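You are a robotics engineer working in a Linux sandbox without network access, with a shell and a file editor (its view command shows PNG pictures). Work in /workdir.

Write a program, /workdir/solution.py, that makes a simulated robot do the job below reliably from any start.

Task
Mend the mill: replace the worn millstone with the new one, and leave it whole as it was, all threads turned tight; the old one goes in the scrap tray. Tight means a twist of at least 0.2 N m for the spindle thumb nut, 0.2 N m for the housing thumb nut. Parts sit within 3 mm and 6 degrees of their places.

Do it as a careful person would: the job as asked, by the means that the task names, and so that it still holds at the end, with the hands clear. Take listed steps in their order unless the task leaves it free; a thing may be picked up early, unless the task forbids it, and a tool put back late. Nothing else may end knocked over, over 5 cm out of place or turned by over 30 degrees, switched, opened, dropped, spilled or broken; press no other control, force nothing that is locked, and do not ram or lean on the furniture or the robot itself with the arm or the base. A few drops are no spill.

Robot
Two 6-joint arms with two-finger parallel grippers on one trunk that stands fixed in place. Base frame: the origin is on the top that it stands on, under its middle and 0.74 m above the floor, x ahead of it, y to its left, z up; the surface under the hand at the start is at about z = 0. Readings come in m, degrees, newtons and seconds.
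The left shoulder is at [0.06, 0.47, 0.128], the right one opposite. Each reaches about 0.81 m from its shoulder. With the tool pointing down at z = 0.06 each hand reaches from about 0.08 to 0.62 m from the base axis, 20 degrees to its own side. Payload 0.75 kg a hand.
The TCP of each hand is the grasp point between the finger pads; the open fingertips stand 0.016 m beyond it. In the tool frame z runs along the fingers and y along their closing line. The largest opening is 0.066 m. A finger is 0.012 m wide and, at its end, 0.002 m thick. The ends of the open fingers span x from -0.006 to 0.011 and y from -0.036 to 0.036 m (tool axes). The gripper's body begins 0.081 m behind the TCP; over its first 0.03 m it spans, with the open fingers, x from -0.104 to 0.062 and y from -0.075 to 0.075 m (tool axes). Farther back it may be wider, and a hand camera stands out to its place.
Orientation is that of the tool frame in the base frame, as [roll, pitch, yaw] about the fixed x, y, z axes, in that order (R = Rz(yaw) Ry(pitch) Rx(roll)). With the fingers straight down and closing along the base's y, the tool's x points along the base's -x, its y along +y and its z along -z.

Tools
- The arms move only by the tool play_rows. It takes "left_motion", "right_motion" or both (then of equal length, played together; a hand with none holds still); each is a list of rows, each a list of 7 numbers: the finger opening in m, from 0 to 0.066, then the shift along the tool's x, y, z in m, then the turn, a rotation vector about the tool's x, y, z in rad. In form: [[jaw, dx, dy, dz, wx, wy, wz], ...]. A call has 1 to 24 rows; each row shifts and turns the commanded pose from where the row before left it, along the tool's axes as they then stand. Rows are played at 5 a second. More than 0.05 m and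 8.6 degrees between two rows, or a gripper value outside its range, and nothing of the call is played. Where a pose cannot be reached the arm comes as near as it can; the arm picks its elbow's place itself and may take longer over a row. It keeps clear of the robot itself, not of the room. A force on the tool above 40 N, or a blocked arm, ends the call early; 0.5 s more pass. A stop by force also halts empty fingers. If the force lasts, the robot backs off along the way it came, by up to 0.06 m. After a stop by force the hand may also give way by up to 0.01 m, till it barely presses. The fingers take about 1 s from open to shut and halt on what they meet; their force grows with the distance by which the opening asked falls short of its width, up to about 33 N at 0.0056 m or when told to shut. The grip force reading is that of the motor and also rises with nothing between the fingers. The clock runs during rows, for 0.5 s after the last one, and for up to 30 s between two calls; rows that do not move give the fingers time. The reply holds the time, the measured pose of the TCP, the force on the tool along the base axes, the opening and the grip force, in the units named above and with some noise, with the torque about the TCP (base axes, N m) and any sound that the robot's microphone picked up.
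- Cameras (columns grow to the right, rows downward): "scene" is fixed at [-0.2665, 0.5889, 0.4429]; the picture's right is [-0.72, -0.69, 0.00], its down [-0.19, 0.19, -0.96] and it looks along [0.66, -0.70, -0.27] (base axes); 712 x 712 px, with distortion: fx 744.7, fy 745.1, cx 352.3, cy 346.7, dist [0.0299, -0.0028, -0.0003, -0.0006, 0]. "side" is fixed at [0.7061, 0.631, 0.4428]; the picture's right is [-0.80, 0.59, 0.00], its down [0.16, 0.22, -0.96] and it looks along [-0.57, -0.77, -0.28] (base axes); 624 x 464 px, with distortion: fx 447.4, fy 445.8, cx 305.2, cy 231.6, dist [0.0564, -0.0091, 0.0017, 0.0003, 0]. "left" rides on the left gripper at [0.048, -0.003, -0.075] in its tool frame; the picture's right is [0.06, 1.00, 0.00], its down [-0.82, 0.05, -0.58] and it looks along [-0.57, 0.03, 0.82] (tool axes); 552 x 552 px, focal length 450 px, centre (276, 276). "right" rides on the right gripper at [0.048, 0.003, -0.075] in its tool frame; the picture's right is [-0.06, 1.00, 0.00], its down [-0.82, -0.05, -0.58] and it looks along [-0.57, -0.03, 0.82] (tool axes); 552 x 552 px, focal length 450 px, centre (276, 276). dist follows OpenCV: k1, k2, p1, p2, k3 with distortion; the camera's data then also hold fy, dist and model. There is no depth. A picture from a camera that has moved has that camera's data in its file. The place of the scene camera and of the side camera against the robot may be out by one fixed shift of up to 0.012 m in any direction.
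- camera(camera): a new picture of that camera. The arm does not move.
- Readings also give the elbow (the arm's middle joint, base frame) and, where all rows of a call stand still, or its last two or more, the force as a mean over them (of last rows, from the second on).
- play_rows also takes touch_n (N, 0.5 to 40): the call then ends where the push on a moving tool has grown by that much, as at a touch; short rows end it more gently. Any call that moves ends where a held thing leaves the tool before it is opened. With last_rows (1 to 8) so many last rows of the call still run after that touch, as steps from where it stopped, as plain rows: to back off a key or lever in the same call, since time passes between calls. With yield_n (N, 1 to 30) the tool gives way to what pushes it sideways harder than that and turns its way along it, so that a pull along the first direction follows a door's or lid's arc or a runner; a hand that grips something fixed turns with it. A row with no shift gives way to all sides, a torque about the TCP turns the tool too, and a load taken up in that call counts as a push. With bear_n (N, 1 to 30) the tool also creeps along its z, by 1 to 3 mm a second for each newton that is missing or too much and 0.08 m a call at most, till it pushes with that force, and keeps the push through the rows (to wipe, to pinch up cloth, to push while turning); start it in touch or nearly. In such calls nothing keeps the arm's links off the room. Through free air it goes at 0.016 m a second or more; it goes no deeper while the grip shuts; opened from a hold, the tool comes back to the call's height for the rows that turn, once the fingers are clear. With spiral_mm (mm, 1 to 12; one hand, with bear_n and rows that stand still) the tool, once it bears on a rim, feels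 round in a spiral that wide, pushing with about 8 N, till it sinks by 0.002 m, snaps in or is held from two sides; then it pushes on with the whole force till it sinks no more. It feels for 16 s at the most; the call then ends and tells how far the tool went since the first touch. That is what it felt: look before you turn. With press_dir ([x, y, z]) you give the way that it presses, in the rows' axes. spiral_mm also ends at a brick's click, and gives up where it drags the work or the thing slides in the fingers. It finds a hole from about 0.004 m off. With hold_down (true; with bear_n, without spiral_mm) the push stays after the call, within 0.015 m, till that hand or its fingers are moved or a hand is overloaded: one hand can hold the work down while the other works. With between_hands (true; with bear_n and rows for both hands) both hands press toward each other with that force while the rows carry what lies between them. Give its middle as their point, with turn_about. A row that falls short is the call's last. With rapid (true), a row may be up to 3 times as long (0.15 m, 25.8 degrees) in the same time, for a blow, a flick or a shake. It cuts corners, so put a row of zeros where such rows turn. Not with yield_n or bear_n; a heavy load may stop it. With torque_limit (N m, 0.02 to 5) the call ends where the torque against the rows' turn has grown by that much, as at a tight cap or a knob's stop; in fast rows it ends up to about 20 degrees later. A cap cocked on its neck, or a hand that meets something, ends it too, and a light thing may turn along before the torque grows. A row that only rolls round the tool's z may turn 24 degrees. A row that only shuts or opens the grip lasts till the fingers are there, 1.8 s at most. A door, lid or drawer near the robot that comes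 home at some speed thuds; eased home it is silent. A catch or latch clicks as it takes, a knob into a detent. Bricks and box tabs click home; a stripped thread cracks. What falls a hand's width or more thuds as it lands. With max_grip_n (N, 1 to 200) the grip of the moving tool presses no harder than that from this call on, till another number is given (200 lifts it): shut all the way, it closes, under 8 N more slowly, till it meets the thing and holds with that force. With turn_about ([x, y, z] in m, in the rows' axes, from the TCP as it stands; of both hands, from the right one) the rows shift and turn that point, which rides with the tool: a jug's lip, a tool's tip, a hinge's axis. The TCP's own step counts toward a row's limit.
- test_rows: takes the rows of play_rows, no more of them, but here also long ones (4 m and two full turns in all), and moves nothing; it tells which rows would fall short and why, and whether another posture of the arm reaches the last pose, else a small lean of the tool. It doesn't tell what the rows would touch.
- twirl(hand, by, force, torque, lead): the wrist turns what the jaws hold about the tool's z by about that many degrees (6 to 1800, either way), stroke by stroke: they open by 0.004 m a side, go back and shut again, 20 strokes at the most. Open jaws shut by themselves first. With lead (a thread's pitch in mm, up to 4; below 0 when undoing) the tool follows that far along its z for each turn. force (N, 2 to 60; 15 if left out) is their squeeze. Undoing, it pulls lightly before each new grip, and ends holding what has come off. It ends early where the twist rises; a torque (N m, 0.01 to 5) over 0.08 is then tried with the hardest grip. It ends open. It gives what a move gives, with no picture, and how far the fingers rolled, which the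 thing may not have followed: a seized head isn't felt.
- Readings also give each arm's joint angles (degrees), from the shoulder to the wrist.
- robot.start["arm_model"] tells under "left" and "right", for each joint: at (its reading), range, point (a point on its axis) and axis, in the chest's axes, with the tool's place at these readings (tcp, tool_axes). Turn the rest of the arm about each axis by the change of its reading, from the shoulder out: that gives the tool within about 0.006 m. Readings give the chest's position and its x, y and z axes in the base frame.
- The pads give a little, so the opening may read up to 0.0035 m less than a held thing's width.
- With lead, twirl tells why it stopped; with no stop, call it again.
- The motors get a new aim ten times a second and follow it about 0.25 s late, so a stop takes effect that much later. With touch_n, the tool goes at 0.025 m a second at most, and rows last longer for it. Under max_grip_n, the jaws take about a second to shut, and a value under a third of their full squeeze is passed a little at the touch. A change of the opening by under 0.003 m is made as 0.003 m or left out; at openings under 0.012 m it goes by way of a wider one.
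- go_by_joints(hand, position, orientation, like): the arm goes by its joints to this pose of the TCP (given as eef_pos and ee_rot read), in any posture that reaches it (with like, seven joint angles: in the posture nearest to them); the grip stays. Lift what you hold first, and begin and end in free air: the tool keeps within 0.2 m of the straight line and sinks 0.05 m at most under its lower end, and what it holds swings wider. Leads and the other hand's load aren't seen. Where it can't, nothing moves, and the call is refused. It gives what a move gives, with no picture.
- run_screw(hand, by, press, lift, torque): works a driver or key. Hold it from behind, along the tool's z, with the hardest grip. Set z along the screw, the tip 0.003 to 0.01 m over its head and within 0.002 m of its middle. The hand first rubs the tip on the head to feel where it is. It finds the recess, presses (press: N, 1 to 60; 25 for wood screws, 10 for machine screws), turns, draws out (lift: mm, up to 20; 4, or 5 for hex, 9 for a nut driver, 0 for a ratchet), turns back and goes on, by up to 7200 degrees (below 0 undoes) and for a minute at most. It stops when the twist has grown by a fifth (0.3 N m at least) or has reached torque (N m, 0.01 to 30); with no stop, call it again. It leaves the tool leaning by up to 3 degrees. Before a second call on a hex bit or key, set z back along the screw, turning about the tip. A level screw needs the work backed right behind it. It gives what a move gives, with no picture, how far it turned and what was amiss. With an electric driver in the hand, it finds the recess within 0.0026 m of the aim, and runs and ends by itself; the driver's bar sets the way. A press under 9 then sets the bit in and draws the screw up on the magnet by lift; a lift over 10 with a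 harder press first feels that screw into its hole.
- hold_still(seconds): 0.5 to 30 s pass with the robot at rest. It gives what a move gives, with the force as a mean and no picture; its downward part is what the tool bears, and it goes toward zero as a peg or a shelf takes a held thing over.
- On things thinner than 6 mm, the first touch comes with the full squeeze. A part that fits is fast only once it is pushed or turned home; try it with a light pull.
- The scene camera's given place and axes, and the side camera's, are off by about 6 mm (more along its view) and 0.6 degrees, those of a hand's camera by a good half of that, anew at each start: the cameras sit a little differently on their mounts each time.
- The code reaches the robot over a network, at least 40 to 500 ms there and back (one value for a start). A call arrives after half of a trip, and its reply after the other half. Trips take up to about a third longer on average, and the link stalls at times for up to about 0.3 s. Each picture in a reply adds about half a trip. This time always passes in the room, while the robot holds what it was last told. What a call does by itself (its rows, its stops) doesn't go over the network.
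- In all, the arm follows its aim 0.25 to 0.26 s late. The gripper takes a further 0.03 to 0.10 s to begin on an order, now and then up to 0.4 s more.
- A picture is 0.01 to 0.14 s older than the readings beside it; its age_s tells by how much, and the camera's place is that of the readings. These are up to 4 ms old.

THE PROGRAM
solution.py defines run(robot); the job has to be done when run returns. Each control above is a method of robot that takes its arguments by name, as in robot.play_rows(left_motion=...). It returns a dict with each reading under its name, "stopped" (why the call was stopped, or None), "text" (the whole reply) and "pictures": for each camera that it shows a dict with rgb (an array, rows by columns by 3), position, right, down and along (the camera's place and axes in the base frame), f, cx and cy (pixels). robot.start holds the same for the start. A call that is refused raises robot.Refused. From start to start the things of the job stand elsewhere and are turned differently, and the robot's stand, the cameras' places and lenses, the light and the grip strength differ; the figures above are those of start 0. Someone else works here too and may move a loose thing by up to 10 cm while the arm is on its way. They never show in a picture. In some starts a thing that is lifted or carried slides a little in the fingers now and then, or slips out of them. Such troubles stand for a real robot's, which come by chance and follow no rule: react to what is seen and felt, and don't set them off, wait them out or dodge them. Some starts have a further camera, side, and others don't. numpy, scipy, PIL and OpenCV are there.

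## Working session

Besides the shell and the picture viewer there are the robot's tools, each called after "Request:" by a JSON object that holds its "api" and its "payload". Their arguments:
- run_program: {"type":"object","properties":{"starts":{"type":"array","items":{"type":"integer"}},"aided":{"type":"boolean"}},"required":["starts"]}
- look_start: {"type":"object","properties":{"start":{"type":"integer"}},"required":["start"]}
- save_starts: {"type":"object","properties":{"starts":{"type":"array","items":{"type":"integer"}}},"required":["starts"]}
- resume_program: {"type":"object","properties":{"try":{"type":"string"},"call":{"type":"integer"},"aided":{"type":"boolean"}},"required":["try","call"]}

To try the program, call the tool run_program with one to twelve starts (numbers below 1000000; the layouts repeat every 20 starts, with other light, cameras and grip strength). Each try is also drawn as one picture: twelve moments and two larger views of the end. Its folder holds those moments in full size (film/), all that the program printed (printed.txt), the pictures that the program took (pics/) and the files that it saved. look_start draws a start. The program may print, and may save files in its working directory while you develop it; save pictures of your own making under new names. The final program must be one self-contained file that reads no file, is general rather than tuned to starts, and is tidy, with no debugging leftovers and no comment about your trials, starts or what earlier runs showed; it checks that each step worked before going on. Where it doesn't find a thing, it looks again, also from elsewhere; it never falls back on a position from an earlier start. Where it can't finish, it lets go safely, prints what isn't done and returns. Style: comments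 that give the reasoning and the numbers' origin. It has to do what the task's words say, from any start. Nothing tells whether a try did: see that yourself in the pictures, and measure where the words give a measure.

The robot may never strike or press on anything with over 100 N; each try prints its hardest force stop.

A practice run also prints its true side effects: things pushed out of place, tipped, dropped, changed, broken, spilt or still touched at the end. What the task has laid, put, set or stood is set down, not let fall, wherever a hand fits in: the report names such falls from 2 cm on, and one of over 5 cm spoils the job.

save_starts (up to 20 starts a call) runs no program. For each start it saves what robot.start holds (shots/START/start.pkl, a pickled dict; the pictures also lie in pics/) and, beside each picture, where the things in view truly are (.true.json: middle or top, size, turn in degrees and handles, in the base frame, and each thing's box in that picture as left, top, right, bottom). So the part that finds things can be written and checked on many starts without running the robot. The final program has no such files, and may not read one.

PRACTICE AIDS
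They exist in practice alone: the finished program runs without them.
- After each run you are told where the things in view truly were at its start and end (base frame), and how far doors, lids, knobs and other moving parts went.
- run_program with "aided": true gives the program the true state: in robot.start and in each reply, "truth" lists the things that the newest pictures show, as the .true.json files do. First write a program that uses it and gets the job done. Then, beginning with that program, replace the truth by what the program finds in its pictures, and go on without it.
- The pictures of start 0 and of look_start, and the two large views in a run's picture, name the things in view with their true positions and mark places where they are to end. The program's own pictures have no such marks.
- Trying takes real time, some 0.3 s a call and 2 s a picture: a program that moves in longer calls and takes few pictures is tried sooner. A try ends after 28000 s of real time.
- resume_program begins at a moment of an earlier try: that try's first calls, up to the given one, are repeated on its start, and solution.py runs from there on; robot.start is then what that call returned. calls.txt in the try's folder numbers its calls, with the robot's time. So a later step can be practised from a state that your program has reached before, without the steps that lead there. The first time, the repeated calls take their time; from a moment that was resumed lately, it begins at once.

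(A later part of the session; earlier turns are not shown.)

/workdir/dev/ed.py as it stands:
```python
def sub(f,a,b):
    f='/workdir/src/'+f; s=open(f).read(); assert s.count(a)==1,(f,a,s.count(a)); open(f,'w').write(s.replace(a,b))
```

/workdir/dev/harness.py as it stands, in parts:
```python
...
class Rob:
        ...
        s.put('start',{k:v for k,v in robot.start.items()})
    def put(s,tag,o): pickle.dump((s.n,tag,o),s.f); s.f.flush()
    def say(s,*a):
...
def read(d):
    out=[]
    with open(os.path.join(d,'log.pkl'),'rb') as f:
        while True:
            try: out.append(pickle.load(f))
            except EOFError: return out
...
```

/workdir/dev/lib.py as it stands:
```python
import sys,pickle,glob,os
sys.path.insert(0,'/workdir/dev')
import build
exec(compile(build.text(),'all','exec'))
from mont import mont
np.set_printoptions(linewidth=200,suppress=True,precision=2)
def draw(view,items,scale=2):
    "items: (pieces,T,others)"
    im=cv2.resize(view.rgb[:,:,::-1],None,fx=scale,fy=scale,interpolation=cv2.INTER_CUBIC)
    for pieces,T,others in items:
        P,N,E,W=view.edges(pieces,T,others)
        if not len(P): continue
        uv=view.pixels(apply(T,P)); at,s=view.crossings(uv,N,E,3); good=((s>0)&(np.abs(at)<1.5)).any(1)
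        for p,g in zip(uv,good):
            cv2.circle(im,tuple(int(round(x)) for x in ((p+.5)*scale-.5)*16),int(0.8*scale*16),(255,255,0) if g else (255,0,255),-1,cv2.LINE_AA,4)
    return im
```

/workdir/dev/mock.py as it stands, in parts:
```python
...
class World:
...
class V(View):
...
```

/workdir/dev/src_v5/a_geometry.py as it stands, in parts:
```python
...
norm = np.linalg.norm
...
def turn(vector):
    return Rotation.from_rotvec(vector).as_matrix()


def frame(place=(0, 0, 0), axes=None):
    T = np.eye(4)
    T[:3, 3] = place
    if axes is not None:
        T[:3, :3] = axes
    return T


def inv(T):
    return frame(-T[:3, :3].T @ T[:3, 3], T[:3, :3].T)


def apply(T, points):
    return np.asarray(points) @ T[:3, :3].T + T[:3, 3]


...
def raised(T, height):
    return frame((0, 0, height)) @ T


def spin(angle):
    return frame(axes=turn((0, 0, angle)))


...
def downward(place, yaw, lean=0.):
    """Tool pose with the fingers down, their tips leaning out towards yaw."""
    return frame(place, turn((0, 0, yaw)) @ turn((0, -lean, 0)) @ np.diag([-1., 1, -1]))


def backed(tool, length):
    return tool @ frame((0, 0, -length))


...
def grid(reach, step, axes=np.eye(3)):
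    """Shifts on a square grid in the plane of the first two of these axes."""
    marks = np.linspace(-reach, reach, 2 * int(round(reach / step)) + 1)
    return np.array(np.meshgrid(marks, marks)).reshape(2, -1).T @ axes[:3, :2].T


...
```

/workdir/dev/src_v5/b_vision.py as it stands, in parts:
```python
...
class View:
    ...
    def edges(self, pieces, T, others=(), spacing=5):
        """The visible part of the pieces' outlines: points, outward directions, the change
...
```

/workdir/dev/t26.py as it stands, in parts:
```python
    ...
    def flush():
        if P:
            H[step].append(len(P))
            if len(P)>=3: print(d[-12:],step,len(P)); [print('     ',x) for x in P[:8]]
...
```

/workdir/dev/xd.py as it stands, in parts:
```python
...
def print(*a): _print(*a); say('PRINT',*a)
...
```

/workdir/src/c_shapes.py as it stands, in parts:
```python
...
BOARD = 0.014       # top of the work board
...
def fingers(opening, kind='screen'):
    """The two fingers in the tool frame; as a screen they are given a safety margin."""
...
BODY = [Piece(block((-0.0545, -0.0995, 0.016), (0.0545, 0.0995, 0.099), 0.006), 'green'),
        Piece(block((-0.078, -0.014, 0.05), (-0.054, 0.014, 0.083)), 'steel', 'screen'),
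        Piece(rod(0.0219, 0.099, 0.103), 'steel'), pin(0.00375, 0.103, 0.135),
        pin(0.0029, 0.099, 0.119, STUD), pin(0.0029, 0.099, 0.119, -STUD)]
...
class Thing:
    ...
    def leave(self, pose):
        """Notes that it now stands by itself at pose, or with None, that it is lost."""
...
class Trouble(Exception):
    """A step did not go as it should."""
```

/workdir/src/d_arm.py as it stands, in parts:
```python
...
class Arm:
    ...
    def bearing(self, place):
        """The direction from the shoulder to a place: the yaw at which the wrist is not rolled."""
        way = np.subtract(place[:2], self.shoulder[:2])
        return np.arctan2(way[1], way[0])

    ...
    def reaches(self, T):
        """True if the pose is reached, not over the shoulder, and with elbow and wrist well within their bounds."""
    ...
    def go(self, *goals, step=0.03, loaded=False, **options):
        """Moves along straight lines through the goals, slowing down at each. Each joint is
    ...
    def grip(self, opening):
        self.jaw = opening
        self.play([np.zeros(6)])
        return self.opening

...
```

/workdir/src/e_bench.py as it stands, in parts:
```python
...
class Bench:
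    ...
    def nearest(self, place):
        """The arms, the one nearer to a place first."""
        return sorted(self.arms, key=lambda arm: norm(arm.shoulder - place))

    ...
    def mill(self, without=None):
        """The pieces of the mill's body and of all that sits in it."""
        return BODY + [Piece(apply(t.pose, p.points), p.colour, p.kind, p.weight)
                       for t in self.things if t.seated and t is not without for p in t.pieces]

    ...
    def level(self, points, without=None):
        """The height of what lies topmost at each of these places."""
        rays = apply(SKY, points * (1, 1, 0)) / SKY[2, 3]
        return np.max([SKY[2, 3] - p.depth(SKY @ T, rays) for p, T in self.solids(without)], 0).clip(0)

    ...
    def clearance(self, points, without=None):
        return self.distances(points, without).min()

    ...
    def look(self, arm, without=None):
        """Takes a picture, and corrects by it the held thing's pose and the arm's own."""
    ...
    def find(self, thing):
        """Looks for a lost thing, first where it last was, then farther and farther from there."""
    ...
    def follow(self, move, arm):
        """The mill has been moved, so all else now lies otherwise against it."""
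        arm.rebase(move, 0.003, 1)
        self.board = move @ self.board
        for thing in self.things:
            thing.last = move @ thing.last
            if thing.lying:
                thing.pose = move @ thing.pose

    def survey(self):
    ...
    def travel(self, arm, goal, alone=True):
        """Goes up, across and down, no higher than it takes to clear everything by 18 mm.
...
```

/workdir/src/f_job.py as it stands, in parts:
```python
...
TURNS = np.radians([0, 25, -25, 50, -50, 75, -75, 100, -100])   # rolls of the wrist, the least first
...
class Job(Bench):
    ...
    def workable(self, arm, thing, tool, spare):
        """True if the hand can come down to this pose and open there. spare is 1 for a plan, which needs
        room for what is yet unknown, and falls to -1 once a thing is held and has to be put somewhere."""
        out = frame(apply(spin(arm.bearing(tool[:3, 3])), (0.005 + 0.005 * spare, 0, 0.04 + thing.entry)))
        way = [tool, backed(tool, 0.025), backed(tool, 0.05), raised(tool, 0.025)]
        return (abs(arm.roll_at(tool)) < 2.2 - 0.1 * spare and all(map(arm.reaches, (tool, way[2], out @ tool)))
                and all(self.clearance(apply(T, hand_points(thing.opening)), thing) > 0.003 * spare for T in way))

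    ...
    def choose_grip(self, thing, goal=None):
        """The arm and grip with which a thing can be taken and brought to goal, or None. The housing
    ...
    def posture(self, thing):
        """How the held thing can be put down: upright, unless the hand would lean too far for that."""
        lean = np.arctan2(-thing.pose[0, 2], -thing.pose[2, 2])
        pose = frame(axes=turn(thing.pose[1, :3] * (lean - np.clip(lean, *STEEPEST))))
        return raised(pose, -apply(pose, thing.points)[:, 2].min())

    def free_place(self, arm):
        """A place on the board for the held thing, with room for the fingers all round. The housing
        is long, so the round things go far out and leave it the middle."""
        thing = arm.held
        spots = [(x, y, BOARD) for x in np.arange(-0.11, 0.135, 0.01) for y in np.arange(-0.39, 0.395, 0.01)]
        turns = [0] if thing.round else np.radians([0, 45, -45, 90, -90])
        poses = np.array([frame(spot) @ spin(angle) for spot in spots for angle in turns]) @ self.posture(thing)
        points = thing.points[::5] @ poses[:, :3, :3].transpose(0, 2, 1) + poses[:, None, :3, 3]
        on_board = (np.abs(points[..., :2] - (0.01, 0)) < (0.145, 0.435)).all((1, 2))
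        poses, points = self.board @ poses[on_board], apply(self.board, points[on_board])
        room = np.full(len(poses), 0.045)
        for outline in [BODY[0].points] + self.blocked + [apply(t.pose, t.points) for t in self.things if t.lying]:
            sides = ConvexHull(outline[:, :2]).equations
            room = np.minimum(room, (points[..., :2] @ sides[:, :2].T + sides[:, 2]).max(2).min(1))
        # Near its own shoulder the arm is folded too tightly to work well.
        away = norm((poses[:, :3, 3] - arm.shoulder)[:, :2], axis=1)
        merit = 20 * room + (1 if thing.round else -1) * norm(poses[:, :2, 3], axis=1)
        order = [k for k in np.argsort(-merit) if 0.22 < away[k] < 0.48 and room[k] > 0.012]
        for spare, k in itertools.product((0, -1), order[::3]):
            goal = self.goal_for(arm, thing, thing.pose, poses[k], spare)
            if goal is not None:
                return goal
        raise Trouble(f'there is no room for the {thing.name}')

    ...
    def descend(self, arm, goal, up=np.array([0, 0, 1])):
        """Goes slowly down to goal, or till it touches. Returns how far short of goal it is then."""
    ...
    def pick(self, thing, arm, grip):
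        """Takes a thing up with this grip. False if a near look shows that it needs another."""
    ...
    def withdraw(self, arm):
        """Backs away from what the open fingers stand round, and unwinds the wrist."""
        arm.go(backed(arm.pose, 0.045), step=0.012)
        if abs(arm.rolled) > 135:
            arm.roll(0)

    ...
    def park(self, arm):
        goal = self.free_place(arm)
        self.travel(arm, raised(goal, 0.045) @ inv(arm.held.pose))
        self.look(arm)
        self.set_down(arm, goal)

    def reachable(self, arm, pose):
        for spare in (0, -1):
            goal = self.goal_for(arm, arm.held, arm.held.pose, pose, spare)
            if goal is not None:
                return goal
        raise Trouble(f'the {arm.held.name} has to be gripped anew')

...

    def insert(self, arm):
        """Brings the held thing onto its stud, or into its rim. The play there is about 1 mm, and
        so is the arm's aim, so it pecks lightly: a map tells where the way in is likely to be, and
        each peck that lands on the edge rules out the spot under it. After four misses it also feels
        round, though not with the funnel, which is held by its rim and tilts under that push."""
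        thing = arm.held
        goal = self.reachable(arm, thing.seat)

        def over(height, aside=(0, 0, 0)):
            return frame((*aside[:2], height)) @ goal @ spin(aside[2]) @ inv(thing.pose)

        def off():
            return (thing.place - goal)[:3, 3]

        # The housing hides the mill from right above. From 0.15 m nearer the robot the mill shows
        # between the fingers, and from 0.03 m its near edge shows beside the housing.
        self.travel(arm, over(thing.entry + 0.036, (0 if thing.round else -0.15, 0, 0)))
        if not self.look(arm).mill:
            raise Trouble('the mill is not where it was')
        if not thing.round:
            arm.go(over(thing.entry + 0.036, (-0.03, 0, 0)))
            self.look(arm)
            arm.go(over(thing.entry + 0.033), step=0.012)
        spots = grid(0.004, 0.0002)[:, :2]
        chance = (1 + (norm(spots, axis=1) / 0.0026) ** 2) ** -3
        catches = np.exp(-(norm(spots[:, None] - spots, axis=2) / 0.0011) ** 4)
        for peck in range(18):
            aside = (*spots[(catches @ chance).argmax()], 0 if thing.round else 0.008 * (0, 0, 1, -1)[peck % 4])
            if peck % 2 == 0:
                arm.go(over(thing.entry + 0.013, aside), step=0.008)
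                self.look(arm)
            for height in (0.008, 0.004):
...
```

```bash
cd /workdir; diff <(cat dev/src_v5/*.py) <(cat src/*.py) | grep -c '^[<>]'; grep -n "def take" -A24 src/f_job.py; grep -n "def choose_grip" -A28 src/f_job.py
```

```text
153
109:    def take(self, thing, goal=None):
110-        """Gets a thing into a hand that can bring it to goal, and returns that arm. If no grip allows
111-        that, it is first stood in a free place, or failing that, a neighbour is moved out of the way."""
112-        spared = [thing, self.tray, self.worn]
113-        for _ in range(8):
114-            self.find(thing)
115-            near = sorted((t for t in self.things if t.lying and t not in spared),
116-                          key=lambda t: norm((t.pose - thing.pose)[:3, 3]))
117-            plans = [(thing, goal), (thing, None)] + [(t, None) for t in near[:2]]
118-            for target, place in plans:
119-                choice = self.choose_grip(target, place)
120-                if choice:
121-                    break
122-            else:
123-                break
124-            if self.pick(target, *choice):
125-                if target is thing and place is goal:
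126-                    return thing.holder
127-                self.park(target.holder)
128-                spared.append(target)
129-        raise Trouble(f'no hand can get at the {thing.name}')
130-
131-    def pick(self, thing, arm, grip):
132-        """Takes a thing up with this grip. False if a near look shows that it needs another."""
133-        planned, seated = thing.pose @ grip, thing.seated
--
379:    def take_off(self, thing):
380-        if thing.seated and thing.rest:
381-            self.unscrew(thing)
382-        self.find(thing)
383-        if thing.place[2, 3] > DECK / 2:
384-            self.park(thing.holder or self.take(thing))
385-
386-    def scrap(self, thing):
387-        def floor():
388-            return raised(self.tray.pose, TRAY_FLOOR)
389-
390-        self.find(self.tray)
391-        self.find(thing)
392-        # What has fallen into the tray is taken out again; the stone too, if the fingers fit round it.
393-        for other in self.things:
394-            if other.lying and other is not self.tray and norm((other.pose - floor())[:2, 3]) < 0.05:
395-                if other is not thing:
396-                    self.park(self.take(other))
397-                elif not (thing.fallen and self.choose_grip(thing)):
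398-                    return
399-        arm = self.take(thing, floor())
400-        self.travel(arm, raised(self.reachable(arm, floor()), 0.06) @ inv(thing.pose))
401-        pose, share = self.sight(self.look(arm), self.tray, self.tray.pose)
402-        if share < 0.3:
403-            self.tray.leave(None)
39:    def choose_grip(self, thing, goal=None):
40-        """The arm and grip with which a thing can be taken and brought to goal, or None. The housing
41-        is best gripped in line with its ears: then a tilt in the fingers moves both holes alike. A tipped
42-        thing is best gripped with both fingers level, and only to be stood upright somewhere."""
43-        pose, place, leans = thing.pose, thing.pose[:3, 3], LEANS
44-        ways = [(arm, angle + (arm.bearing(place) - heading(pose) if thing.round else 0))
45-                for angle in TURNS for arm in self.nearest(place)]
46-        if tilt(pose) > 0.1:
47-            if goal is not None:
48-                return None
49-            uphill = np.arctan2(pose[2, 1], pose[2, 0])
50-            ways = [(arm, uphill + half) for arm in self.nearest(place) for half in (0, np.pi)] + ways
51-        if goal is None:
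52-            leans += tuple(lean * sign for lean in np.linspace(0.26, np.pi, 12) for sign in (1, -1)
53-                           if lean <= max(thing.topple, 0.8))
54-        for lean, (arm, yaw) in itertools.product(leans, ways):
55-            tool = pose @ self.grip_for(thing, yaw, lean)
56-            if tool[2, 2] > -0.64 or abs(tool[2, 1]) > 0.3:
57-                continue    # the hand would lean by over 50 degrees, or sideways by over 17
58-            tips = apply(tool, np.vstack([f.points[[0, 1, 4, 5]] for f in fingers(thing.opening, 'solid')]))
59-            ground = np.maximum(self.level(tips, thing), apply(pose, thing.points)[:, 2].min())
60-            tool = raised(tool, np.clip((ground - tips[:, 2]).max() + 0.004, 0, 0.009))
61-            if self.workable(arm, thing, tool, 1) and (
62-                    goal is None or self.goal_for(arm, thing, inv(tool) @ pose, goal, 1) is not None):
63-                return arm, inv(pose) @ tool
64-        return None
65-
66-    def posture(self, thing):
67-        """How the held thing can be put down: upright, unless the hand would lean too far for that."""
```

```bash
cd /workdir/dev; export OMP_NUM_THREADS=1; time timeout 560 python3 mock.py $(seq 40 55) 2>&1 | cut -c1-420
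```

```text
40 ok 467 <slip left housing nut [-0.04  0.17] 0.0> <slip funnel [0.09 0.47] 0.0>
41 ok 451 <slip left housing nut [0.07 0.23] 1.0>
42 ok 527 <slip housing [-0.11 -0.26] 0.5> <slip new stone [-0.02  0.29] 0.5> <slip left housing nut [0.16 0.31] 1.0>
43 ok 496 <slip funnel [-0.06 -0.34] 0.0> <slip right housing nut [ 0.08 -0.35] 3.1> <slip housing [-0.05 -0.16] 0.2>
44 ok 451 <slip funnel [-0.07 -0.37] 0.2> <slip funnel [-0.04 -0.38] 0.0>
45 ok 495 <slip right housing nut [-0.04 -0.17] 3.1> <slip right housing nut [ 0.15 -0.34] 3.1> <slip right housing nut [ 0.14 -0.26] 0.0>
46 ok 516 <slip funnel [0.13 0.39] 0.2> <slip housing [0.06 0.21] 0.2> <slip spindle nut [0.03 0.31] 1.6>
47 ok 494 <slip left housing nut [0.13 0.41] 3.1> <slip left housing nut [0.15 0.36] 1.0> <slip left housing nut [0.18 0.27] 1.0>
48 ok 529 <slip funnel [-0.04 -0.38] 0.2> <slip right housing nut [ 0.12 -0.38] 1.0> <slip left housing nut [0.04 0.24] 3.1>
49 ok 490 <slip funnel [0.09 0.35] 0.2> <slip new stone [0.   0.13] 0.2> <slip new stone [-0.13  0.22] 0.0>
50 ok 493 <slip funnel [-0.08 -0.4 ] 0.2> <slip left housing nut [0.12 0.36] 1.0> <slip housing [-0.08 -0.2 ] 0.5>
51 ok 529 <slip housing [0.05 0.16] 0.5> <slip right housing nut [ 0.14 -0.37] 1.0> <slip right housing nut [ 0.13 -0.36] 1.0>
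52 ok 461 <slip funnel [0.05 0.18] 0.5> <slip housing [0.01 0.35] 0.2>
53 ok 537 <slip funnel [-0.   -0.37] 0.5> <slip housing [-0.07 -0.22] 0.2> <slip new stone [-0.11  0.21] 0.0>
54 ok 492 <slip left housing nut [-0.02  0.14] 1.6> <slip spindle nut [0.02 0.41] 1.0> <slip spindle nut [-0.03  0.38] 1.6>
55 ok 527 <slip housing [-0.07 -0.21] 0.2> <slip left housing nut [0.05 0.22] 3.1> <slip left housing nut [0.14 0.44] 1.0>
real	4m0.939s
user	7m23.514s
sys	0m14.911s
```

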